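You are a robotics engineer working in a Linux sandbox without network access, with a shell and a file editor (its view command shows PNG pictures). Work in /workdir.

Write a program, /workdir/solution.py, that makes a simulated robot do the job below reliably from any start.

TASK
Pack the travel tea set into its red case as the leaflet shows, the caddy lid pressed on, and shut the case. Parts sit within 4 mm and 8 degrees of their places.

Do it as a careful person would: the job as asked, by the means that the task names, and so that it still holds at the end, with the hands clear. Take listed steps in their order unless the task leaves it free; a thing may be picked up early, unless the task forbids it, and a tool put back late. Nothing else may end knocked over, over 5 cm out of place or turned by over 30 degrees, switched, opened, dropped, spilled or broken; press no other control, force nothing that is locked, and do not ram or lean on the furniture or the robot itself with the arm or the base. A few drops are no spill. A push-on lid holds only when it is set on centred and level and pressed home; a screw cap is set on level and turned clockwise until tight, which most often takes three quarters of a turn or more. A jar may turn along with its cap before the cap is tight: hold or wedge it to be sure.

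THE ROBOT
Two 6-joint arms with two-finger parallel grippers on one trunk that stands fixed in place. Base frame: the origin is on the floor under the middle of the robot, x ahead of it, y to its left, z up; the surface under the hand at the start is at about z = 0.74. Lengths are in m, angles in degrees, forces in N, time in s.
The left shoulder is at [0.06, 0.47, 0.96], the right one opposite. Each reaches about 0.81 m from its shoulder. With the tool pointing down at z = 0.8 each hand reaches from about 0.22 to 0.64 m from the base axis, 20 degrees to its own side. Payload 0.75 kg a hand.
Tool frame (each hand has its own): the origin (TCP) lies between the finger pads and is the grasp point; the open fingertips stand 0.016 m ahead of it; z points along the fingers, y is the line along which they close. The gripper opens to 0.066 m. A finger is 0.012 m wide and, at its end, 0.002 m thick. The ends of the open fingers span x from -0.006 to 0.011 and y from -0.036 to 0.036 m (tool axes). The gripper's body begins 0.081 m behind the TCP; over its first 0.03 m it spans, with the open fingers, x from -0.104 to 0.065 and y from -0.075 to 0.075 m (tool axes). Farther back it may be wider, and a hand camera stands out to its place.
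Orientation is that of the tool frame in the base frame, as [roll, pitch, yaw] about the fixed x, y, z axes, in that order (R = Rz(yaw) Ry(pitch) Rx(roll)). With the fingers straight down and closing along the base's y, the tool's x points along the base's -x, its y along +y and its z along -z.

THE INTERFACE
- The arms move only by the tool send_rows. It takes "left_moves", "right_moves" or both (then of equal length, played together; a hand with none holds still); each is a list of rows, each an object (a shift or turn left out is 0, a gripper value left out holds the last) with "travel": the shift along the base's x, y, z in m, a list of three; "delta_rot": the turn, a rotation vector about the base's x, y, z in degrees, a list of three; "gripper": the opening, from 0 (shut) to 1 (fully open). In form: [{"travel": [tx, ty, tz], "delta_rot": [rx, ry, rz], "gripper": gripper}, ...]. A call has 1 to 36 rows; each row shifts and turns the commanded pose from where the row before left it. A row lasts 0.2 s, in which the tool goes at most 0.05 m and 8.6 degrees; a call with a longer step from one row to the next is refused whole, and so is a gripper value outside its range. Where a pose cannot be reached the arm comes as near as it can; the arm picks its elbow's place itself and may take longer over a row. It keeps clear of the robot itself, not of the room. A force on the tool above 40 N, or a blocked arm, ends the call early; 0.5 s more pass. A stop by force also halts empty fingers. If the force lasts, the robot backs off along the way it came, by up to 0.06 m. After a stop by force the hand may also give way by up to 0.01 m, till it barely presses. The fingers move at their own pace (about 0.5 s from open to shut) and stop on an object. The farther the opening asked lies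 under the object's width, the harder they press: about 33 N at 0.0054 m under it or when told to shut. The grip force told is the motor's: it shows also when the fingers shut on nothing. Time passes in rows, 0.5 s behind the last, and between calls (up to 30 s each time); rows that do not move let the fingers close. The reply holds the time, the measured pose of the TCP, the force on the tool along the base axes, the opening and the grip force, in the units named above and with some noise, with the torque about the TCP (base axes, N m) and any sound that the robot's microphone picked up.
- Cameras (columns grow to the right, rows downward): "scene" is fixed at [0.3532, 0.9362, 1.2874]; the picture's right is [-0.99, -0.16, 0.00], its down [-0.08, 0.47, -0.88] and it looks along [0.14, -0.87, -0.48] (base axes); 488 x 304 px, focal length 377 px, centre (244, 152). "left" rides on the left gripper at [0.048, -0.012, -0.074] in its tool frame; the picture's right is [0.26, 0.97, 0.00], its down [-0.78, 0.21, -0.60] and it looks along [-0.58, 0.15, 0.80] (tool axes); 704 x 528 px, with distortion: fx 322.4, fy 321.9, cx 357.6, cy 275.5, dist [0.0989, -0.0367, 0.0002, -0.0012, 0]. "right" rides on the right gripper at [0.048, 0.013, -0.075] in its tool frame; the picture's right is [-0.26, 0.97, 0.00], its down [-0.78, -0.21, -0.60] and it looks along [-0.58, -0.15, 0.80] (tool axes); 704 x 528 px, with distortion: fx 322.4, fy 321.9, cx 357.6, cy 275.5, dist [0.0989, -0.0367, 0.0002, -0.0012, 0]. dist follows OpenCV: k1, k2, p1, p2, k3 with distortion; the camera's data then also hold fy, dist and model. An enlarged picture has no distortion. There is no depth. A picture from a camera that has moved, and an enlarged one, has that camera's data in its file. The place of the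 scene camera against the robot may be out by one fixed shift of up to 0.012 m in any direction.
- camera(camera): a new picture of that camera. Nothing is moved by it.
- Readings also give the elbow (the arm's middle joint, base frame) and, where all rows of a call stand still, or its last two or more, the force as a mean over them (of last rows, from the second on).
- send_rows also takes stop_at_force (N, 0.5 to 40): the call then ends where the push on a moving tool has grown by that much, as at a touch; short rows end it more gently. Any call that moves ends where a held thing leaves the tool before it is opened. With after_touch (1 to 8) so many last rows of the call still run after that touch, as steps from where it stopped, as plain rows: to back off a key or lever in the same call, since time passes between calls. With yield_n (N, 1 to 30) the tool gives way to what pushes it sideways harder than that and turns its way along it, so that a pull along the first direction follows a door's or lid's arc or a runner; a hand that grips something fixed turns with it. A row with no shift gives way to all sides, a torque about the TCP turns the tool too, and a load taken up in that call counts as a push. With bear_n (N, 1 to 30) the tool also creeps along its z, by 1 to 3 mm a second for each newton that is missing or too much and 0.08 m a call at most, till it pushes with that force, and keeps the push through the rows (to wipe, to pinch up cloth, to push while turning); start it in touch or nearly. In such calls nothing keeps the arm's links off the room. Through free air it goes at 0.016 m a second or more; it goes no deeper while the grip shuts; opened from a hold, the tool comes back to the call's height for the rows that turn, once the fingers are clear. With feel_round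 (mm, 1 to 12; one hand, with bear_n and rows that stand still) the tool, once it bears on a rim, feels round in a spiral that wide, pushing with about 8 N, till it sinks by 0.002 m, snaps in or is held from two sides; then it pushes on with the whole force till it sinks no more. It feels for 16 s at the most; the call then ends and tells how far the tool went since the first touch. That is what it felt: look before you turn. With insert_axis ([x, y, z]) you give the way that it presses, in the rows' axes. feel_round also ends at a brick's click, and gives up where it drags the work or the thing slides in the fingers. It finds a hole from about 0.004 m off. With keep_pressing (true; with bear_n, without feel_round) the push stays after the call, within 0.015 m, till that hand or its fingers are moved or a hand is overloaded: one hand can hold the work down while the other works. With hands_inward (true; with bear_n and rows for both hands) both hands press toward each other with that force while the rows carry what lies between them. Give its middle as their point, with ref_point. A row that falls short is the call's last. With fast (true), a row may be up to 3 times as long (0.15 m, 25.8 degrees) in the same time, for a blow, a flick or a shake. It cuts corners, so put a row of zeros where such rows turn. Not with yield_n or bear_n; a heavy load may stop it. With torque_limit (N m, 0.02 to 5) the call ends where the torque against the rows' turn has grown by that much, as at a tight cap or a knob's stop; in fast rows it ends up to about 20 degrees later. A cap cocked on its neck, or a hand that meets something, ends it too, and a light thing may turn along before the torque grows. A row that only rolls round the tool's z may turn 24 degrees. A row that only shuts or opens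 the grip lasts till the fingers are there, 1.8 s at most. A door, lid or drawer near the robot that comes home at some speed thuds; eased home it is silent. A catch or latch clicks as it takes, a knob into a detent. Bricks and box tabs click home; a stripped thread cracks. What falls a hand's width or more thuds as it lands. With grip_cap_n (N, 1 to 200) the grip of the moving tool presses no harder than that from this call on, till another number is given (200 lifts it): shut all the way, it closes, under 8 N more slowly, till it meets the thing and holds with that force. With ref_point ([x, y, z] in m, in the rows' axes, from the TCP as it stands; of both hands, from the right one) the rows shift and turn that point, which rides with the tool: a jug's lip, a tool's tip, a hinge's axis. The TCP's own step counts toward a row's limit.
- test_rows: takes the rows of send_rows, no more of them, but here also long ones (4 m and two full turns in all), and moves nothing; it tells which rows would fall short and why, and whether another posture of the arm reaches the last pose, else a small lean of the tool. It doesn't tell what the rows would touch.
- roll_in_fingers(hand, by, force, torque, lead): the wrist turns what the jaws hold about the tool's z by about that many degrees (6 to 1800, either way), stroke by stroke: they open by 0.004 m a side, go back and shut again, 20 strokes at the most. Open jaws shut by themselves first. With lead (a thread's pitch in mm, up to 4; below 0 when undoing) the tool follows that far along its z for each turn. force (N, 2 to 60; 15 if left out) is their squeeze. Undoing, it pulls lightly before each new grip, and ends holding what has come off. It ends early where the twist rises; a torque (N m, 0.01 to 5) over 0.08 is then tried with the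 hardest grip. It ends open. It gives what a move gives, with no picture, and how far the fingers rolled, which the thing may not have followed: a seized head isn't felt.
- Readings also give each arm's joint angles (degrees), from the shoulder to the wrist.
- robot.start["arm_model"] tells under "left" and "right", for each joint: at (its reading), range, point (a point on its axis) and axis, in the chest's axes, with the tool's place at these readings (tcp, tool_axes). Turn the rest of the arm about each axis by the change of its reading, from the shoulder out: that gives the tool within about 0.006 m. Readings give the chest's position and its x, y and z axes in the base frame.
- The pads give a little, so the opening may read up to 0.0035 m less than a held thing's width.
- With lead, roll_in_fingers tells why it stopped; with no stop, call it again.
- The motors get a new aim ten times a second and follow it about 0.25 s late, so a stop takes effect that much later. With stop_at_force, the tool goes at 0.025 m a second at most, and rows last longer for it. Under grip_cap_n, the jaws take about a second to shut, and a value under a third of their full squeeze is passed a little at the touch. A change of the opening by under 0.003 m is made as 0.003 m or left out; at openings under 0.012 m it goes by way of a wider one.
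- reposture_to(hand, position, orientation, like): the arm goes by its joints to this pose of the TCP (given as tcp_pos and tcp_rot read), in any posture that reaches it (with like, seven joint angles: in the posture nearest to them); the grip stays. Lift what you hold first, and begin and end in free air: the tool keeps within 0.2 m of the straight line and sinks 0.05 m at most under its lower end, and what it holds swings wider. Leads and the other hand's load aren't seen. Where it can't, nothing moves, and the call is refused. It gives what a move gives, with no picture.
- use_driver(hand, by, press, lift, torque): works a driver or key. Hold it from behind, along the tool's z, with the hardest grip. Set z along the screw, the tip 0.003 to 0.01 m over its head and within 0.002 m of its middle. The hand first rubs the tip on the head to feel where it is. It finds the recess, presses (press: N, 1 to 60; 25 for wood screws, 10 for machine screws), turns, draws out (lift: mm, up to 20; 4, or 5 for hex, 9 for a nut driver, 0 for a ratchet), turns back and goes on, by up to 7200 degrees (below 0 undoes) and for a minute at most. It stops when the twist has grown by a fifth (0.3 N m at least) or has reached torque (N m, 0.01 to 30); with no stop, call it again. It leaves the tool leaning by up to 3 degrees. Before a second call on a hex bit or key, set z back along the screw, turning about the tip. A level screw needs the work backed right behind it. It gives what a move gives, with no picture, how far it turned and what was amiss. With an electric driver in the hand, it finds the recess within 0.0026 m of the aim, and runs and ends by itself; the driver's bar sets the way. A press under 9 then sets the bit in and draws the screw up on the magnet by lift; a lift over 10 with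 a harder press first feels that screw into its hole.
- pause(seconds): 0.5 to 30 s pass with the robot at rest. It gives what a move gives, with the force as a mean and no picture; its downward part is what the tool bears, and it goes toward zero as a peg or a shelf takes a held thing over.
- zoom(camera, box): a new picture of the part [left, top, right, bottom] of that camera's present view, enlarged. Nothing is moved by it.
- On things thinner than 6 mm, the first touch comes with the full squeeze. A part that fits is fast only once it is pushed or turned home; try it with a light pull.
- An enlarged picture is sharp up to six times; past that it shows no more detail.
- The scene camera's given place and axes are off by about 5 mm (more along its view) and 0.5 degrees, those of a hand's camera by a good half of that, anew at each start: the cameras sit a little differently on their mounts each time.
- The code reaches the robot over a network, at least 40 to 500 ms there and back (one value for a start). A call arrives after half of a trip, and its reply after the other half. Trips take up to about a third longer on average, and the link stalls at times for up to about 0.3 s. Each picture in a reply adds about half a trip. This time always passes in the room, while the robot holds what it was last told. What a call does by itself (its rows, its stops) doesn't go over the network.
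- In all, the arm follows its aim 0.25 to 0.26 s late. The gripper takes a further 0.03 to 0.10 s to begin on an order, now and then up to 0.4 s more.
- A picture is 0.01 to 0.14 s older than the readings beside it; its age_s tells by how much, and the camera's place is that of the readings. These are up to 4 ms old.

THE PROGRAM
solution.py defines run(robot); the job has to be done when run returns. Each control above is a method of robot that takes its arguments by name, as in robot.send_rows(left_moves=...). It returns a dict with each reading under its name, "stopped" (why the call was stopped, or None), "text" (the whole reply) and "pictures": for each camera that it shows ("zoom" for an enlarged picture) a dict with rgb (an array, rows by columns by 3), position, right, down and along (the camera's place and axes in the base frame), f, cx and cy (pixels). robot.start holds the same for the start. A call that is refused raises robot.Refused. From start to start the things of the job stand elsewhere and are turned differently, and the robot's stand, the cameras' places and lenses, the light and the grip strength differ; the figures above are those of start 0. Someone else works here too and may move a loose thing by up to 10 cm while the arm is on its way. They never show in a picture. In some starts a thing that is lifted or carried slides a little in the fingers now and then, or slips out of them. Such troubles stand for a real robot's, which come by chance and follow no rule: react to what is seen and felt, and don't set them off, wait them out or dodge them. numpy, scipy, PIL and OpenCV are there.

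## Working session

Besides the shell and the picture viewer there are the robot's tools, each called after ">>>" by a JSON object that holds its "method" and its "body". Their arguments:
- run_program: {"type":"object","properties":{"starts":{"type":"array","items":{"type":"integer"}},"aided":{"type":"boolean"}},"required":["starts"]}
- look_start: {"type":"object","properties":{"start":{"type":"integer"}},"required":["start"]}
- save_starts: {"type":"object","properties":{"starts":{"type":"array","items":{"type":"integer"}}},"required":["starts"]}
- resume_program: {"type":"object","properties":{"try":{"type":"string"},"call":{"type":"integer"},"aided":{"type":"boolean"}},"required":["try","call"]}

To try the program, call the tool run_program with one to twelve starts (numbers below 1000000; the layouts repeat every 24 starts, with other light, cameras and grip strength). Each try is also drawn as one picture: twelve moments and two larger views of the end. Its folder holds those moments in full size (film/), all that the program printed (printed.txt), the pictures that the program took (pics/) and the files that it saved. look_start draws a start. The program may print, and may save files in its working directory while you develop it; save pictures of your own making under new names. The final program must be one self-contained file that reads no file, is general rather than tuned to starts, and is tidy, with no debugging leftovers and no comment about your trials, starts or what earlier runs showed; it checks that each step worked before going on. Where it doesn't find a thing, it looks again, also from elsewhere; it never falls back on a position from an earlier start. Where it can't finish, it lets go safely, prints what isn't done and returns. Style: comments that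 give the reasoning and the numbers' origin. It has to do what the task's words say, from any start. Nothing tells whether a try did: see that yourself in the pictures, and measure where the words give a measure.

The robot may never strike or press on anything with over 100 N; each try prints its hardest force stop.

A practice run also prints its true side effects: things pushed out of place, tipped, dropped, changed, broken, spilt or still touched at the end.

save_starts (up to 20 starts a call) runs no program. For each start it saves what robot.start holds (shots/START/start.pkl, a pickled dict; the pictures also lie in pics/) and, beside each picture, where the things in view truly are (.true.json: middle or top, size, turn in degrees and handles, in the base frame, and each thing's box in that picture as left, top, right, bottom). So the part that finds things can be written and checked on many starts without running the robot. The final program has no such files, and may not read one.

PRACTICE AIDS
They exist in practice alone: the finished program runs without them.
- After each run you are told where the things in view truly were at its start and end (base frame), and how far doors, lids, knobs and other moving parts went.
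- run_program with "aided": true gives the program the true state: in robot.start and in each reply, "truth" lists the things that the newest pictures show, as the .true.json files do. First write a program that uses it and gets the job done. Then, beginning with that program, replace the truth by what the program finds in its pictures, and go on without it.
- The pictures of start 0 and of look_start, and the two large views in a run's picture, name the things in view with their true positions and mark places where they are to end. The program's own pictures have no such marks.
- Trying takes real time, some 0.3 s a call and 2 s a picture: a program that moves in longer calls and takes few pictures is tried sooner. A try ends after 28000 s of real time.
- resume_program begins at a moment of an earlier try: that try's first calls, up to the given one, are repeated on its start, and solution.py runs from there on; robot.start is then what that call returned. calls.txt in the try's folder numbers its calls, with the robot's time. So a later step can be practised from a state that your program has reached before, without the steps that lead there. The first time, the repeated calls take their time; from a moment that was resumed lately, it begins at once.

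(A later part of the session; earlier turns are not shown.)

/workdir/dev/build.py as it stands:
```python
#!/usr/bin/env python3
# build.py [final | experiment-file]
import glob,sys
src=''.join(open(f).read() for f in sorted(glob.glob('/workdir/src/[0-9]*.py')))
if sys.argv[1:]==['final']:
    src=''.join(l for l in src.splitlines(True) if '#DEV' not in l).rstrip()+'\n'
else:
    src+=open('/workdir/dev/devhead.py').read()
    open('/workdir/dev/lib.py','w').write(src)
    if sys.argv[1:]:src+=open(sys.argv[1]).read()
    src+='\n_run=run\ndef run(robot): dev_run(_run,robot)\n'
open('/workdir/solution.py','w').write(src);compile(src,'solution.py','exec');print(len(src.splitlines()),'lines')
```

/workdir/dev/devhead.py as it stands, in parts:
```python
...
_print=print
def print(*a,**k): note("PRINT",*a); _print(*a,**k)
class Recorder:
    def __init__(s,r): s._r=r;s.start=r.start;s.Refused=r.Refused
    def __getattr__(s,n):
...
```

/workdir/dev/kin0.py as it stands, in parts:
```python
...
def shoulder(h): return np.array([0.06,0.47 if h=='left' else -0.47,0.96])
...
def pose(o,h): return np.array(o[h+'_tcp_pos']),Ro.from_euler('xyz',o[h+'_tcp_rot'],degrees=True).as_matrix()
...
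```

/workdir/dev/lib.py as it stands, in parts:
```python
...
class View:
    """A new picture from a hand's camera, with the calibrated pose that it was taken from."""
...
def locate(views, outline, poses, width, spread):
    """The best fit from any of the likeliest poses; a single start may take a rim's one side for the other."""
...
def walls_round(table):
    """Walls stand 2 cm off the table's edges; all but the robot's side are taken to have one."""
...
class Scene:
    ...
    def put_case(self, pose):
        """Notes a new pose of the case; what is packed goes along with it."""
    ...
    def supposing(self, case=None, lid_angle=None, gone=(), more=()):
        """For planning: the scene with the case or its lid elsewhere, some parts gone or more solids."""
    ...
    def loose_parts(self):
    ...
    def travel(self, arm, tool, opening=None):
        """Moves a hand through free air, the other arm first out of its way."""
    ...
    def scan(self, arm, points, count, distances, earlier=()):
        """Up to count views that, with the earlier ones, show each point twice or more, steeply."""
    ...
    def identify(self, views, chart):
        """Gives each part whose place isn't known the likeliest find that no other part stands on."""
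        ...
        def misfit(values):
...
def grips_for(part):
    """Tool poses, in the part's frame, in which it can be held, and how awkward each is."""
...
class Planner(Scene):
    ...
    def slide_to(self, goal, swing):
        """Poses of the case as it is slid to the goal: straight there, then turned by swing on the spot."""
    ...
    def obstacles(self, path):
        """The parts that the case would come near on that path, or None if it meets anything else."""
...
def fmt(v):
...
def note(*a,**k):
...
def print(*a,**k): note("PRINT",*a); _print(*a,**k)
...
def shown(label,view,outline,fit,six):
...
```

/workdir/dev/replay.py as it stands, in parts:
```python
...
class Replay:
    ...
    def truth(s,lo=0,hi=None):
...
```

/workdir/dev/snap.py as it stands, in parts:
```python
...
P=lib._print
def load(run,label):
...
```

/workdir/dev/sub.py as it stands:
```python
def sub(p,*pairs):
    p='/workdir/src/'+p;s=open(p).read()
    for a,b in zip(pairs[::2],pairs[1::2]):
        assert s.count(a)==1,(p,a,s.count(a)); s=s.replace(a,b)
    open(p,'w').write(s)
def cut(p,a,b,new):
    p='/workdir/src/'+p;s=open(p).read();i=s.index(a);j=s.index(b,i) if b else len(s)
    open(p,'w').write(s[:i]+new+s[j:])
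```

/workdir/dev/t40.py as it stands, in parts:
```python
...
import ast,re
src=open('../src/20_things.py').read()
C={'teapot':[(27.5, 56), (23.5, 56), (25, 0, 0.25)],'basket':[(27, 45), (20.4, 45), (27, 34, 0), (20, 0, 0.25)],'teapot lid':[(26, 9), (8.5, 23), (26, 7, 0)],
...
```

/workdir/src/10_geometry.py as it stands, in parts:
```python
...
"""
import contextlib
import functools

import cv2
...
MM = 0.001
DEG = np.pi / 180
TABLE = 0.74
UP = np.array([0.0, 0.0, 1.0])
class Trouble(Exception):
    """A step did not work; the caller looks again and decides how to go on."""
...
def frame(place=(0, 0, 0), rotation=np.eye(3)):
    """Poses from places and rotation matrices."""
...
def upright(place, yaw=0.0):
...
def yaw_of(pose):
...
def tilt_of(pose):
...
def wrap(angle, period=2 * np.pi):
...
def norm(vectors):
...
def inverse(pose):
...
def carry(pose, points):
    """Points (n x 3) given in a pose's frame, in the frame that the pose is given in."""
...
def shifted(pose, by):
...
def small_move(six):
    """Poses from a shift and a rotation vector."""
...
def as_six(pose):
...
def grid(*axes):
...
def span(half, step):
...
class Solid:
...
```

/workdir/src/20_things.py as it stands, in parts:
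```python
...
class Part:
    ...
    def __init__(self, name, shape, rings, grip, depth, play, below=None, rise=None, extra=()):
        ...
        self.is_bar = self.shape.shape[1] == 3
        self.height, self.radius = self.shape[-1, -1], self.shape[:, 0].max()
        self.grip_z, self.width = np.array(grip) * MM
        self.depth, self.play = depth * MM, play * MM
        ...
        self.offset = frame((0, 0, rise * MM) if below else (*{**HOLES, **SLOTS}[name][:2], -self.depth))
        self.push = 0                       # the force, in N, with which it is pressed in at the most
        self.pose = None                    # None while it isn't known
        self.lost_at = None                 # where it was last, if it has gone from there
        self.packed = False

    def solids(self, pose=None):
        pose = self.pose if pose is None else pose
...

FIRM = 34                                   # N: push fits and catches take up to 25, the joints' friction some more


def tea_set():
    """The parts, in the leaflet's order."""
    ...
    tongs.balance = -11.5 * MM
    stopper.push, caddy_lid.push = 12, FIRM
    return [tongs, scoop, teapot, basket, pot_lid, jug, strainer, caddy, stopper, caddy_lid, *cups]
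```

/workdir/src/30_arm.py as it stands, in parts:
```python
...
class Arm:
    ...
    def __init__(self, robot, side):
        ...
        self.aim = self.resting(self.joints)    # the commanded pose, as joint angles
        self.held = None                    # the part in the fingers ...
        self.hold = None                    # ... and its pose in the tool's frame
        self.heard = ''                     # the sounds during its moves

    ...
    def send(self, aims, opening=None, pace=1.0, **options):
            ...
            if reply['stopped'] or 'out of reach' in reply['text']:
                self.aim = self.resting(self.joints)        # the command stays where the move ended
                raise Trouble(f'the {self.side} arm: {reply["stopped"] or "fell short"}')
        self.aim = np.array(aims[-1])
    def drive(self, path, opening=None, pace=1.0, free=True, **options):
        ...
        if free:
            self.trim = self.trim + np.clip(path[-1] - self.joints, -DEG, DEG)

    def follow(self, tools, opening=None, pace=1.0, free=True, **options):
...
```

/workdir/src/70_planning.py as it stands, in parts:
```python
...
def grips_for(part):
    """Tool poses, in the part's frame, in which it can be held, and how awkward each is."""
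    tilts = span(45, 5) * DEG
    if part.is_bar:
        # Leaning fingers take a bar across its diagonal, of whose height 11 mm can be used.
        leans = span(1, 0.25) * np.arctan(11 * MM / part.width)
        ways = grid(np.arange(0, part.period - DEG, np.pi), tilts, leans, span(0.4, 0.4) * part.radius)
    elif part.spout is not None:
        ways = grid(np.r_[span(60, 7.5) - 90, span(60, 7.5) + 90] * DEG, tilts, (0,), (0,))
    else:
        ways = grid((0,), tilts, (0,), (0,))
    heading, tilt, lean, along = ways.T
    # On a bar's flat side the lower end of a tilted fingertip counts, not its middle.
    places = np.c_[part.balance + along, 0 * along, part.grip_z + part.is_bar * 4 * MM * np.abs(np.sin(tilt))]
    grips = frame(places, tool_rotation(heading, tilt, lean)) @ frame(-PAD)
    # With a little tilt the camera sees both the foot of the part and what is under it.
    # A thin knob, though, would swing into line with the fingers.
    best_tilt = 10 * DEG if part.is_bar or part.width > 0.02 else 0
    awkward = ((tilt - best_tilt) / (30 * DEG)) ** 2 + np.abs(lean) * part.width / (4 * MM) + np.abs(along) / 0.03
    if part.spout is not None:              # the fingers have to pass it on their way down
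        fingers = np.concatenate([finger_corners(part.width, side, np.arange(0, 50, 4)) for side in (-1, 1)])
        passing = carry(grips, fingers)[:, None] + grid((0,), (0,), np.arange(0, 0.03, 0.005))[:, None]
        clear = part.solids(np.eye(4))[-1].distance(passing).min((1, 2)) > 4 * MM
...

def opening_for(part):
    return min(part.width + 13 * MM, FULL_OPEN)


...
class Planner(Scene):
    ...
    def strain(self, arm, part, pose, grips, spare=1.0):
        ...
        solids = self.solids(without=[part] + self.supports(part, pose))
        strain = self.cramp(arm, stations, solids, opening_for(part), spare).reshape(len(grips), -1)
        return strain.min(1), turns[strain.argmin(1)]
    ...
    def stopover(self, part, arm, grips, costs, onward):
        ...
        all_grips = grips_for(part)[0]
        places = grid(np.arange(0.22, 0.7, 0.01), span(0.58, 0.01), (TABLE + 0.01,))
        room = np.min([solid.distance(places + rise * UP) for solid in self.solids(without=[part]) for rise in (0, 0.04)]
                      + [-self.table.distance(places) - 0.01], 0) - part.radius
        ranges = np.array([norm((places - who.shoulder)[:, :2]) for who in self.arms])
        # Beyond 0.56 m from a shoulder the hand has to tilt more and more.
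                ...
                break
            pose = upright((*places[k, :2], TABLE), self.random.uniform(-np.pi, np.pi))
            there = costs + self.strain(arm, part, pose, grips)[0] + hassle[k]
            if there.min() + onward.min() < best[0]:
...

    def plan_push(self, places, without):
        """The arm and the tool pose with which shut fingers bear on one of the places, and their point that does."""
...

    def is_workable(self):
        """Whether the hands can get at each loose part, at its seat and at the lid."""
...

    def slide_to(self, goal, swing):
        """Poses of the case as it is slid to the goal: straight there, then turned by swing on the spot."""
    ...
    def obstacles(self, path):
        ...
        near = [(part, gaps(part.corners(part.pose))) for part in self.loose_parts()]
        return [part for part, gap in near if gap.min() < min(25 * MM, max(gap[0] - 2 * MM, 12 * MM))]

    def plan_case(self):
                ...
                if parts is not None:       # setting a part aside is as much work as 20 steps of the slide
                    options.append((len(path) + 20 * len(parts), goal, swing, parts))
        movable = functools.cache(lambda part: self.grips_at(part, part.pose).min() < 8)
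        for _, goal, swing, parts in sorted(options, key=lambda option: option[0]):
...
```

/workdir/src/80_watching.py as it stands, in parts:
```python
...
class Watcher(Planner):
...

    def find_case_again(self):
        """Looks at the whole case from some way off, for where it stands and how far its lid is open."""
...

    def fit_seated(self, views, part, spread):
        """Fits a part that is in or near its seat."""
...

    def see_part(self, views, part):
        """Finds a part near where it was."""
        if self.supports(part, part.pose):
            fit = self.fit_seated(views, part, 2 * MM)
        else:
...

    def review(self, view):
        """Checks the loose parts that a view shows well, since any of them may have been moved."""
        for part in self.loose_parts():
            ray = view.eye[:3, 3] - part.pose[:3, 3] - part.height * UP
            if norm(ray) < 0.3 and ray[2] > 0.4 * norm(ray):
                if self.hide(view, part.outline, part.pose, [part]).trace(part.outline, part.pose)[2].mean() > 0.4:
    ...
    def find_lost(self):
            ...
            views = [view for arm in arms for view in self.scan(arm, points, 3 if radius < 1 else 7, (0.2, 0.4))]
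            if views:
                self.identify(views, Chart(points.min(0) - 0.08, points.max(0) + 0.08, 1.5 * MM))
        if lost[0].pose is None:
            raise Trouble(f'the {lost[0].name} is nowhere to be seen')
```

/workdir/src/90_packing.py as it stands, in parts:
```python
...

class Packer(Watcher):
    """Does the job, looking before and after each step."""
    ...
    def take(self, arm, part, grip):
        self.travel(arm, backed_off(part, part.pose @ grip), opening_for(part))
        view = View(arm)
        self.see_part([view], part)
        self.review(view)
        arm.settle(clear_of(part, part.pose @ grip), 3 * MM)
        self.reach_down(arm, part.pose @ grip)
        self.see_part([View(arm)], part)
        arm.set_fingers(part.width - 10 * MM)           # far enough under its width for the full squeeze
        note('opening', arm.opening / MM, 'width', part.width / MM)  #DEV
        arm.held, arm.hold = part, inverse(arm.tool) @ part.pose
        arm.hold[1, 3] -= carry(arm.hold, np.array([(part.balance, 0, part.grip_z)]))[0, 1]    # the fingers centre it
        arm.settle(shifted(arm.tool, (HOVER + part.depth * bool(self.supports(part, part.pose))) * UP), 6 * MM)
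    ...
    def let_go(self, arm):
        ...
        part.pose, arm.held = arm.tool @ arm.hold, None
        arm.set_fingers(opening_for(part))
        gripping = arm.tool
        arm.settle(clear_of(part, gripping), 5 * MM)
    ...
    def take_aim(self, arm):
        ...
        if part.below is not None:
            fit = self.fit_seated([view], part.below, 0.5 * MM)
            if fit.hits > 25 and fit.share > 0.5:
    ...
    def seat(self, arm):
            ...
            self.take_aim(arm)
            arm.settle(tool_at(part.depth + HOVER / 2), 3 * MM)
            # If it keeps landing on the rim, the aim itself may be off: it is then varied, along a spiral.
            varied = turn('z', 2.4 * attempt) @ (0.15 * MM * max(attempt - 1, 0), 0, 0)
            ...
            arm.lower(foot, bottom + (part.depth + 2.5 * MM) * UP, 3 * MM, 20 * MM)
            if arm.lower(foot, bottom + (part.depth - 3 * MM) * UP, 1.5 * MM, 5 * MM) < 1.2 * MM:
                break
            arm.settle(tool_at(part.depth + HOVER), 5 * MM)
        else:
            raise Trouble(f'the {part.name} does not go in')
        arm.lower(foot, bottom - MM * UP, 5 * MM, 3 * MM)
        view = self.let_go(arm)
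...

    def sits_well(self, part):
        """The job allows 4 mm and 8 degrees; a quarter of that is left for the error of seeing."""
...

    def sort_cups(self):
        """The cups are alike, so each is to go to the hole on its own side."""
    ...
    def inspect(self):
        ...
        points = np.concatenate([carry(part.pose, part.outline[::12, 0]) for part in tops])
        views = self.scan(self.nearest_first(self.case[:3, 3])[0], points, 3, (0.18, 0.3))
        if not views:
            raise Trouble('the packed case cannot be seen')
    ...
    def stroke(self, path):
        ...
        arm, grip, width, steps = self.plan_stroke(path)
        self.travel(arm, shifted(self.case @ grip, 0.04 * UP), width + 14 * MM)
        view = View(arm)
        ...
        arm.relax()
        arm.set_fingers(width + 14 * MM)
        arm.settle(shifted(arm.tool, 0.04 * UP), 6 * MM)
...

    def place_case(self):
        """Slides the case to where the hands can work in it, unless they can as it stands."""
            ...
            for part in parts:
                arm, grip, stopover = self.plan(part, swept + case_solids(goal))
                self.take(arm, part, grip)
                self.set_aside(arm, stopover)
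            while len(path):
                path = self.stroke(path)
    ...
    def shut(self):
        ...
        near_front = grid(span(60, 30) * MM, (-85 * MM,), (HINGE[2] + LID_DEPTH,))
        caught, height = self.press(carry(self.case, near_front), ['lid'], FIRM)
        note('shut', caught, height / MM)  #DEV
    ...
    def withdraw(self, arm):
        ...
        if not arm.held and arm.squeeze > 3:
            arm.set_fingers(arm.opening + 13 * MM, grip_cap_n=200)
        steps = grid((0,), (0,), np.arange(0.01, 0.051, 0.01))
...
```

```bash
cd /workdir/dev && python3 - <<'E'
from sub import *
sub('30_arm.py',
"""                self.aim = self.resting(self.joints)        # the command stays where the move ended
""","""                # A stop makes the measured pose the command; else that is the nearest one in reach.
                self.trim = np.zeros(6)
                self.aim = self.joints if reply['stopped'] else self.resting(self.joints)
""",
"""            self.trim = self.trim + np.clip(path[-1] - self.joints, -DEG, DEG)
""","""            # More than 1.5 degrees would not be friction, but something in the way.
            self.trim = np.clip(self.trim + np.clip(path[-1] - self.joints, -DEG, DEG), -1.5 * DEG, 1.5 * DEG)
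""",
"""        self.held = None                    # the part in the fingers ...
        self.hold = None                    # ... and its pose in the tool's frame
""","""        self.held = None                    # the part in the fingers,
        self.hold = None                    # its pose in the tool's frame,
        self.width = 0.0                    # and its width where it is held
""")
sub('20_things.py',"""        self.push = 0                       # the force, in N, with which it is pressed in at the most
""","""        self.is_tight = False               # whether it has to be pressed home
        self.snaps = False                  # whether that can be heard
""","""        self.packed = False

""","""        self.packed = self.snapped = False

""","""FIRM = 34                                   # N: push fits and catches take up to 25, the joints' friction some more


""","","    stopper.push, caddy_lid.push = 12, FIRM\n","    stopper.is_tight = caddy_lid.is_tight = caddy_lid.snaps = True\n",
"""        self.height, self.radius = self.shape[-1, -1], self.shape[:, 0].max()
""","""        self.radius, self.half_width, self.height = self.shape[:, [0, -2, -1]].max(0)
""")
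cut('70_planning.py',"    tilts = span(45, 5) * DEG\n","    if part.spout is not None:              # the fingers",
'''    tilts = span(45, 5) * DEG
    if part.is_bar:
        # Past 25 degrees of lean, the far finger would pass over the tongs.
        leans = span(40 if part.kind == 'scoop' else 25, 5) * DEG
        ways = grid(np.arange(0, part.period - DEG, np.pi), tilts, leans, span(0.4, 0.4) * part.radius)
    elif part.spout is not None:
        ways = grid(np.r_[span(60, 7.5) - 90, span(60, 7.5) + 90] * DEG, tilts, (0,), (0,))
    else:
        ways = grid((0,), tilts, (0,), (0,))
    heading, tilt, lean, along = ways.T
    # Fingers that lean take the scoop by its near wall, which leans the same way.
    aside = -11.5 * MM * np.sign(lean) * (np.abs(lean) > 7 * DEG) * (part.kind == 'scoop')
    # On a bar's flat side the lower end of a tilted fingertip counts, not its middle.
    places = np.c_[part.balance + along, aside, part.grip_z + part.is_bar * 4 * MM * np.abs(np.sin(tilt))]
    grips = frame(places, tool_rotation(heading, tilt, lean)) @ frame(-PAD)
    # With a little tilt the camera sees both the foot of the part and what is under it.
    # A thin knob, though, would swing into line with the fingers.
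    best_tilt = 10 * DEG if part.is_bar or part.width > 0.02 else 0
    awkward = ((tilt - best_tilt) / (30 * DEG)) ** 2 + np.abs(lean) / (10 * DEG) + np.abs(along) / 0.03
''')
sub('70_planning.py','''def opening_for(part):
    return min(part.width + 13 * MM, FULL_OPEN)
''','''def width_in(part, grip):
    """How wide the part is where that grip takes it: off its middle, that is its 3 mm wall."""
    return 3 * MM if abs(carry(grip, PAD[None])[0, 1]) > 6 * MM else part.width


def opening_for(width):
    return min(width + 13 * MM, FULL_OPEN)
''',"solids, opening_for(part), spare)","solids, opening_for(part.width), spare)",
"""        room = np.min([solid.distance(places + rise * UP) for solid in self.solids(without=[part]) for rise in (0, 0.04)]
                      + [-self.table.distance(places) - 0.01], 0) - part.radius
""","""        poses = upright(places - 0.01 * UP, self.random.uniform(-np.pi, np.pi, len(places)))
        # The part lies within its half width of these points.
        core = carry(poses, grid(np.unique(span(1, 0.5) * (part.radius - part.half_width)),
                                 (0, -0.015)[:1 + (part.spout is not None)], (0.01, 0.05)))
        room = np.min([solid.distance(core) for solid in self.solids(without=[part])]
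                      + [5 * MM - self.table.distance(core)], (0, 2)) - part.half_width
""","""            pose = upright((*places[k, :2], TABLE), self.random.uniform(-np.pi, np.pi))
""","""            pose = poses[k]
""","""        places = grid(np.arange(0.22, 0.7, 0.01), span(0.58, 0.01), (TABLE + 0.01,))
""","""        places = grid(np.arange(0.22, 0.72, 0.01), span(0.62, 0.01), [TABLE + 0.01] * (4 if part.period else 1))
""",'''    def plan_push(self''','''    def plan_alone(self, part, keep_off=None):
        """The plan for a part if no other stood on the table."""
        with self.supposing(gone=[other for other in self.loose_parts() if other is not part]):
            return self.plan(part, keep_off)

    def plan_clearing(self, part, keep_off=None):
        """For a part that others hinder: the one to set aside first, and the plan for that."""
        arm, grip, stopover = self.plan_alone(part, keep_off)
        spots = [carry(part.pose @ grip, -0.04 * UP[None])[0]] + ([] if stopover is None else [stopover[:3, 3]])
        needed = [Solid(frame(spot), (0.12, 0.12, 0.12), True) for spot in spots]
        tight = spots[-1 if np.isfinite(self.grips_at(part, part.pose).min()) else 0]
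        for other in sorted(self.loose_parts(), key=lambda other: norm(other.pose[:2, 3] - tight[:2]))[:4]:
            if other is not part:
                with contextlib.suppress(Trouble):
                    return other, *self.plan(other, needed + (keep_off or []))
        raise Trouble(f'no room can be made for moving the {part.name}')

    def plan_push(self''')
cut('70_planning.py',"    def is_workable(self)","    def slide_to",'''    def can_take(self, part):
        """Whether a hand gets at a part with some ease, once the others are out of the way."""
        with self.supposing(gone=[other for other in self.loose_parts() if other is not part]):
            return self.grips_at(part, part.pose).min() < 9

    def is_workable(self):
        """Whether the hands can bring each loose part to its seat, and shut the lid."""
        parts = sorted(self.loose_parts(), key=lambda part: norm((part.pose - lid_pose(self.case, 0))[:3, 3]))
        with contextlib.suppress(Trouble):
            return (all(map(self.can_take, parts)) and all(self.seating(part).min() < 4 for part in parts)
                    and self.plan_lid(6)[0] < 3 and all(map(self.plan_alone, parts)))
        return False

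    def handovers(self, case):
        """Roughly how many parts would have to change hands; an arm works up to 0.68 m from its shoulder."""
        return sum(min(max(norm((pose[:3, 3] - arm.shoulder)[:2]) for pose in (part.pose, part.seat(case)))
                       for arm in self.arms) > 0.68 for part in self.loose_parts())

''')
sub('70_planning.py',"options.append((len(path) + 20 * len(parts), goal","options.append((len(path) + 20 * (len(parts) + self.handovers(goal)), goal",
"movable = functools.cache(lambda part: self.grips_at(part, part.pose).min() < 8)","movable = functools.cache(self.can_take)")

cut('80_watching.py',"    def fit_seated(self","    def see_part(self",'''    def fit_home(self, views, part, within):
        """Fits a part as sitting right down in its seat, up to that far from where it is thought to be."""
        outline, shifts = part.edges(sunk=True), span(within, MM)
        home = upright((*part.pose[:2, 3], part.seat(self.case)[2, 3]), yaw_of(part.pose))
        for view in views:
            self.hide(view, outline, home, [part] + self.supports(part, home))
        fit = locate(views, outline, home @ frame(grid(shifts, shifts, (0,))), 1.5,
                     [within, within, 0.1 * MM, 0.1 * DEG, 0.1 * DEG, 3 * DEG])
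        shown(part.name, views[0], outline, fit, as_six(inverse(part.seat(self.case)) @ fit.pose))  #DEV
        return fit

    def fit_seated(self, views, part):
        """Fits a part at its seat: as being home, unless it clearly stands proud or askew."""
        home = self.fit_home(views, part, 4 * MM)
        moves = small_move(grid(*[span(4, 2) * MM] * 2, np.arange(0, 9, 2) * MM, *[span(8, 4) * DEG] * 2, (0,)))
        free = locate(views, part.edges(sunk=True), home.pose @ moves, 2, [2 * MM] * 3 + [3 * DEG] * 3)
        if free.hits > 1.2 * home.hits and free.pose[2, 3] > home.pose[2, 3] - MM:
            shown(part.name, views[0], part.edges(sunk=True), free, as_six(inverse(part.seat(self.case)) @ free.pose))  #DEV
            return free
        return home

''')
sub('80_watching.py',"self.fit_seated(views, part, 2 * MM)","self.fit_seated(views, part)",
"""    def review(self, view):
""","""    def review(self, view, but=None):
""","            if norm(ray) < 0.3 and ray[2] > 0.4 * norm(ray):","            if part is not but and norm(ray) < 0.3 and ray[2] > 0.4 * norm(ray):",
"""            if views:
                self.identify(""","""            if views:
                for part in lost:           # it may be in its seat after all
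                    if norm((part.seat(self.case)[:3, 3] - part.lost_at)[:2]) < 0.03:
                        part.pose = part.seat(self.case)
                        with contextlib.suppress(Trouble):
                            self.see_part(self.anchored(views), part)
                self.identify(""",
'''    def find_case_again(self)''','''    def anchored(self, views):
        """Copies of the views, each with its camera's pose made to agree with the foam that it shows."""
        views = [copy.copy(view) for view in views]
        for view in views:
            fit = self.fit_case(view)
            if fit.hits > 30 and fit.share > 0.5:
                view.eye = self.case @ inverse(fit.pose) @ view.eye
        return views

    def find_case_again(self)''')
sub('10_geometry.py',"import contextlib\n","import contextlib\nimport copy\n")

sub('90_packing.py',
"""        self.travel(arm, backed_off(part, part.pose @ grip), opening_for(part))
        view = View(arm)
        self.see_part([view], part)
        self.review(view)
""","""        arm.width = width_in(part, grip)
        self.travel(arm, backed_off(part, part.pose @ grip), opening_for(arm.width))
        view = View(arm)
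        self.see_part([view], part)
        self.review(view, but=part)
""","arm.set_fingers(part.width - 10 * MM)           #","arm.set_fingers(arm.width - 10 * MM)            #",
"arm.hold[1, 3] -= carry(arm.hold, np.array([(part.balance, 0, part.grip_z)]))[0, 1]    # the","arm.hold[1, 3] -= carry(arm.hold @ grip, PAD[None])[0, 1]       # the",
"        arm.set_fingers(opening_for(part))\n","        arm.set_fingers(opening_for(arm.width))\n",
"fit = self.fit_seated([view], part.below, 0.5 * MM)","fit = self.fit_home([view], part.below, 2 * MM)",
"""            arm.settle(tool_at(part.depth + HOVER / 2), 3 * MM)
            # If""","""            arm.settle(tool_at(part.depth + 8 * MM), 3 * MM)
            # If""",
"""1.5 * MM, 5 * MM) < 1.2 * MM:
                break
            arm.settle(tool_at(part.depth + HOVER), 5 * MM)
        else:
            raise Trouble(f'the {part.name} does not go in')
""","""1.5 * MM, 6 * MM) < 1.5 * MM:
                break
            # Only a little way up: should the stopper have caught after all, the caddy stays in its hole.
            arm.glide(tool_at(part.depth + 8 * MM))
""",
"self.travel(arm, shifted(self.case @ grip, 0.04 * UP), width + 14 * MM)","self.travel(arm, shifted(self.case @ grip, 0.04 * UP), opening_for(width))",
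"arm.set_fingers(width + 14 * MM)","arm.set_fingers(opening_for(width))",
"arm.set_fingers(arm.opening + 13 * MM, grip","arm.set_fingers(opening_for(arm.opening), grip",
"""                arm, grip, stopover = self.plan(part, swept + case_solids(goal))
                self.take(arm, part, grip)
                self.set_aside(arm, stopover)
""","""                self.move(part, swept + case_solids(goal))
""","['lid'], FIRM)","['lid'])",
"""class Packer(Watcher):""","""FIRM = 34                                   # N: push fits and catches take up to 25, the joints' friction some more


class Packer(Watcher):""",
"""        views = self.scan(self.nearest_first(self.case[:3, 3])[0], points, 3, (0.18, 0.3))
""","""        views = self.anchored(self.scan(self.nearest_first(self.case[:3, 3])[0], points, 3, (0.18, 0.3)))
""")
cut('90_packing.py',"    def sits_well(self","    def sort_cups",'''    def misfit(self, part):
        """How far a part is off its seat, as a share of the 4 mm and 8 degrees that the job allows."""
        off = inverse(part.seat(self.case)) @ part.pose
        middle = part.height / 2 * UP
        twist = wrap(yaw_of(off), part.period) if part.period else 0
        return max(norm(carry(off, middle[None])[0] - middle) / (4 * MM), np.hypot(tilt_of(off), twist) / (8 * DEG))

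    def sits_well(self, part):
        return part.snapped if part.snaps else self.misfit(part) < 0.8       # the rest is for the error of seeing

    def press(self, places, without):
        """Presses on one of the places with shut fingers, harder and harder until something snaps in.

        Returns how far above the place the fingertips were in the end.
        """
        arm, tool, tip = self.plan_push(places, without)
        place = carry(tool, tip[None])[0]
        self.travel(arm, shifted(tool, HOVER * UP), 0)
        arm.settle(shifted(tool, HOVER / 2 * UP), 3 * MM)
        arm.touch_down(tip, place)
        touching = arm.joints
        for push in np.arange(6, FIRM + 1, 4):
            if self.heard_catch():
                break
            arm.bear_down(touching, push)
            note('  push', push, arm.force, (arm.place_of(tip) - place) / MM)  #DEV
        height = (arm.place_of(tip) - place)[2]
        arm.relax()
        arm.glide(shifted(tool, HOVER * UP))
        arm.set_fingers(0.03)               # so that the camera sees between them
        return height

    def heard_catch(self):
        return any(sound in arm.heard for arm in self.arms for sound in ('snap', 'click'))

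    def listen_afresh(self):
        for arm in self.arms:
            arm.heard = ''

    def press_home(self, part):
        self.press(carry(part.pose, part.height * UP[None]), [part])
        part.snapped = self.heard_catch()
        view = View(self.busy)
        self.see_case(view)
        self.see_part([view], part)

    def bring(self, part, arm, grip, stopover):
        self.take(arm, part, grip)
        self.listen_afresh()
        if stopover is None:
            self.seat(arm)
        else:
            self.set_aside(arm, stopover)

    def move(self, part, keep_off=None):
        """Brings a part to its seat or a step nearer to it; with keep_off, out of the way of these solids."""
        for _ in range(4):
            try:
                plan = self.plan(part, keep_off)
            except Trouble:
                self.bring(*self.plan_clearing(part, keep_off))
            else:
                return self.bring(part, *plan)
        raise Trouble(f'the {part.name} stays hemmed in')

    def pack(self, part):
        presses = 0
        for _ in range(6):
            if self.sits_well(part) and (presses or part.snapped or not part.is_tight):
                part.pose = upright((*part.pose[:2, 3], part.seat(self.case)[2, 3]), yaw_of(part.pose))
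                part.packed = True
                return
            if part.is_tight and self.misfit(part) < 2 and presses < 3:
                self.press_home(part)
                presses += 1
            else:
                self.move(part)
                presses = 0
        raise Trouble(f'the {part.name} does not come to sit in its place')

''')
sub('90_packing.py',"""        caught, height = self.press(carry(self.case, near_front), ['lid'])
        note('shut', caught, height / MM)  #DEV
        if not caught and height > 3 * MM:""","""        height = self.press(carry(self.case, near_front), ['lid'])
        note('shut', self.heard_catch(), height / MM)  #DEV
        if not self.heard_catch() and height > 3 * MM:""")
E
cat > t52.py <<'E'
# dry planning of the whole job from a survey snapshot: t52.py RUN...
from snap import *
def bring(sc,part,arm,grip,via):
    e=Rotation.from_matrix(grip[:3,:3]@DOWN).as_euler('ZYX',degrees=True)
    OUT.append(f"{part.name}{'>' if via is not None else ''}{arm.side[0].upper()}{-e[1]:.0f}"+(f"/{e[2]:.0f}" if abs(e[2])>1 else ''))
    part.pose=part.seat(sc.case) if via is None else via;sc.busy=arm
def stroke(sc,path):
    k=sc.plan_stroke(path)[3];sc.put_case(path[k-1]);OUT.append(f'STROKE{k}{fmt(sc.case[:2,3])}');return path[k:]
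def press_home(sc,part):sc.plan_push(carry(part.pose,part.height*UP[None]),[part]);part.snapped=part.snaps
Packer.bring,Packer.stroke,Packer.press_home=bring,stroke,press_home
for run in sys.argv[1:]:
    OUT=[];sc=load(run,'place_case');t0=time.time()
    try:
        sc.place_case();sc.sort_cups()
        for p in sc.parts:sc.pack(p)
        OUT.append('lid%.1f'%sc.plan_lid()[0])
    except Trouble as t:OUT.append('FAIL '+str(t))
    P(run,round(time.time()-t0),', '.join(OUT))
E
python3 build.py && (python3 t52.py 022_start{1,3,4} & python3 t52.py 022_start{7,14}; wait)
```

```text
2281 lines
022_start1 2 FAIL there is no place for the case at which all can be reached
022_start3 24 tongsL10, scoop>R20/20, scoopR10, teapotR35, basketL10, teapot lidR35, jugL20, strainerR20, caddyR45, stopperL35, caddy lidR10, cup 1L-0, cup 2L5, cup 3R10, cup 4R-0, lid0.5
022_start4 21 tongsL10, scoopR5, teapotR25, basketL10, teapot lidR30, jugL35, strainerR5, caddyR35, stopperL45, caddy lidR-0, cup 1L-0, cup 2L5, cup 3R10, cup 4R-0, lid0.4
022_start7 46 tongs>L20, tongsL15, scoopR5, teapot>R5, teapotL15, basketL15, teapot lidR45, jug>L10, jugL30, strainerR25, caddyR20, stopperL45, caddy lidR35, cup 1L-0, cup 2L10, cup 3R35, cup 4R10, lid0.5
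022_start14 102 teapot>R10, basket>L10, caddy>L5, cup 3>L5, cup 4>R40, STROKE36[0.42,-0.06], tongsL15, scoopR5, teapotR30, basketL15, teapot lidR25, jugL30, strainerR10, caddy>L5, caddyR10, stopperL-45, caddy lidR5, cup 1L5, cup 2L5, cup 3R10, cup 4R-0, lid0.4
```

```bash
cd /workdir/dev && cat > t53.py <<'E'
from snap import *
sc=load('022_start1','place_case');p=sc.parts[3];P(p.pose[:3,3],[norm((p.pose[:3,3]-a.shoulder)[:2]) for a in sc.arms])
g,aw=grips_for(p)
with sc.supposing(gone=[o for o in sc.parts if o is not p]):
  for arm in sc.arms:
    for k in(-3,-2,-1):
        T=p.pose@upright((0,0,0),np.arange(0,360,10)*DEG)@g[k]
        S=np.array([T,shifted(T,(p.depth+HOVER)*UP),backed_off(p,T)]);lw=arm.leeway(S);j=lw.min(0).argmax()
        P(arm.side,k,fmt(lw[:,j]/DEG),fmt(arm.joints_for(T[j])/DEG),fmt(arm.clearance(S[:,j],sc.solids([p]),.066)/MM))
E
python3 t53.py; python3 -c "
import pickle
st,L,K=pickle.load(open('/workdir/runs/022_start1/log.pkl','rb'));m=st['arm_model']['left'];print(m['range'],m['at'])"
```

```text
[ 0.62113125 -0.01123729  0.74083792] [np.float64(0.7247975550263817), np.float64(0.7392277092580553)]
right -3 [-17.5,-17.5,-17.5] [46.54,0.03,0.5,-26.66,67.41,53.39] [2.36,6.83,15.07]
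right -2 [2.17,7.01,11.33] [39.95,-11.87,26.8,-3.04,34.28,4.24] [-7.09,-3.76,-2.79]
right -1 [5.41,10.9,4.91] [37.47,-15.11,35.91,15.18,24.09,-20.95] [-7.27,-3.95,-2.67]
left -3 [-17.74,-17.74,-17.74] [-46.59,0.28,0.26,25.8,65.99,-47.22] [2.36,6.83,15.07]
left -2 [-10.27,-15.83,6.5] [-39.41,-2.35,7.73,-3.84,46.3,7.76] [26.07,26.98,43.28]
left -1 [0.25,5.64,9.69] [-39.3,-9.95,25.59,-6.38,31.14,10.46] [26.29,27.27,44.09]
[[-175.0, 175.0], [-104.0, 70.0], [0.0, 0.0], [2.0, 178.0], [-175.0, 175.0], [-105.0, 126.0], [-175.0, 175.0]] [60.27, 14.23, 0.0, 68.3, 0.0, 98.46, 60.06]
```

```bash
cd /workdir/dev && python3 - <<'E'
from sub import *
sub('70_planning.py',"    tilts = span(45, 5) * DEG\n","    tilts = np.arange(-45, 56, 5) * DEG\n",
"""    awkward = ((tilt - best_tilt) / (30 * DEG)) ** 2 + np.abs(lean) / (10 * DEG) + np.abs(along) / 0.03
""","""    awkward = ((1 + part.is_tight) * ((tilt - best_tilt) / (30 * DEG)) ** 2
               + np.abs(lean) / (10 * DEG) + np.abs(along) / 0.03)
""")
E
python3 build.py && (python3 t52.py 022_start{1,3} & python3 t52.py 022_start{7,4}; wait)
```

```text
2282 lines
022_start1 2 FAIL there is no place for the case at which all can be reached
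022_start3 38 tongsL10, scoop>R20/20, scoopR15, teapotR35, basketL10, teapot lidR35, jugL20, strainerR20, caddyR45, stopperL35, caddy lidR10, cup 1L-0, cup 2L5, cup 3R10, cup 4R-0, lid0.5
022_start7 54 tongs>L20, tongsL15, scoopR5, teapotR50, basketL15, teapot lidR45, jug>L10, jugL30, strainerR25, caddyR20, stopperL45, caddy lidR35, cup 1L-0, cup 2L10, cup 3R35, cup 4R10, lid0.5
022_start4 24 tongsL10, scoopR5, teapotR25, basketL10, teapot lidR30, jugL35, strainerR5, caddyR35, stopperL45, caddy lidR-0, cup 1L-0, cup 2L5, cup 3R10, cup 4R-0, lid0.4
```

```bash
cd /workdir/dev && python3 t53.py | tail -3; cat > t54.py <<'E'
from snap import *
import collections
sc=load(sys.argv[1],'place_case');P([p.name for p in sc.parts if not sc.can_take(p)])
c=np.concatenate([s.corners() for s in case_solids(sc.case)])
P('gaps now',fmt([s.distance(c).min() for s in sc.fixtures+walls_round(sc.table)]))
C=collections.Counter()
for x, y, yaw in grid(np.arange(0.4, 0.49, 0.02), np.arange(-0.24, 0.01, 0.02), np.array([-100, -90, -80]) * DEG):
    goal, short = upright((x, y, sc.case[2, 3]), yaw), wrap(yaw - yaw_of(sc.case))
    if sc.table.distance(case_solids(goal)[0].corners()).max() > -0.01:C['edge']+=1;continue
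    o=sc.obstacles(sc.slide_to(goal,short));C[None if o is None else ','.join(p.name for p in o)]+=1
P(C)
P([ (t['centre'],t['yaw']) for t in sc.R.truth() if t['name']=='leaflet'])
E
python3 t54.py 022_start1; grep leaflet ../runs/022_start1/notes.txt
```

```text
left -3 [0.25,5.64,9.69] [-39.3,-9.95,25.59,-6.38,31.14,10.46] [26.29,27.27,44.09]
left -2 [2.99,8.92,1.67] [-42.,-12.69,33.97,18.39,21.4,-20.9] [22.76,22.92,37.86]
left -1 [3.06,7.6,2.63] [-36.08,-12.76,37.15,-50.79,20.28,61.36] [31.41,33.57,50.]
['teapot lid']
gaps now [0.04,0.26,0.79,0.45]
Counter({'basket,teapot lid,cup 4': 61, 'basket,teapot lid,jug,stopper,cup 4': 44, 'edge': 26, 'basket,teapot lid,jug,cup 4': 13, 'tongs,basket,teapot lid,jug,stopper,cup 4': 13, 'basket,teapot lid': 12, 'tongs,basket,teapot lid,jug,caddy,stopper,cup 4': 7, 'scoop,teapot,teapot lid,strainer': 5, 'teapot,teapot lid,strainer': 2, 'scoop,basket,teapot lid': 2, 'teapot,basket,teapot lid,strainer': 2, 'scoop,teapot lid': 2, 'teapot,basket,teapot lid': 1, 'tongs,basket,teapot lid,jug,stopper,cup 1,cup 4': 1, 'tongs,basket,teapot lid,jug,caddy,stopper,cup 1,cup 4': 1, 'scoop,teapot lid,strainer': 1, 'teapot lid,strainer': 1, 'basket,teapot lid,strainer': 1})
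[([0.838, 0.15, 0.873], -95.0)]
[76] leaflet 1.89 760.00 146.00 -94.00 0.85 [744.69,151.83,745.67] -95.16 
```

```bash
cd /workdir/dev && python3 - <<'E'
from sub import *
sub('70_planning.py',"""        return [part for part, gap in near if gap.min() < min(25 * MM, max(gap[0] - 2 * MM, 12 * MM))]
""","""        # A part that is close already does no harm if the case draws away from it.
        return [part for part, gap in near
                if gap.min() < min(25 * MM, gap[0] - 2 * MM) or gap[3:].min(initial=1) < 12 * MM]
""")
E
python3 build.py && python3 t52.py 022_start1
```

```text
2284 lines
022_start1 67 basket>L50, STROKE7[0.42,-0.22], tongs>L10, tongsR20, scoopR15, teapotR10, basketR15, cup 3>R20, teapot lidR55, jug>L10, jugR10, strainerR5, caddy>L10, caddyR15, stopper>L30, stopperR5, caddy lidR10, cup 1L25, cup 2R30, cup 3R5, cup 4R5, lid0.4
```

```bash
cd /workdir/dev && python3 - <<'E'
s=open('devhead.py').read()
s=s.replace('''def print(*a,**k): note("PRINT",*a); _print(*a,**k)''','''def print(*a,**k):
    note("PRINT",*a)
    if not str(a[0]).startswith(('Trouble','A view')):_print(str(a[0])[:60])''')
open('devhead.py','w').write(s)
E
python3 build.py
```

```text
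2286 lines
```

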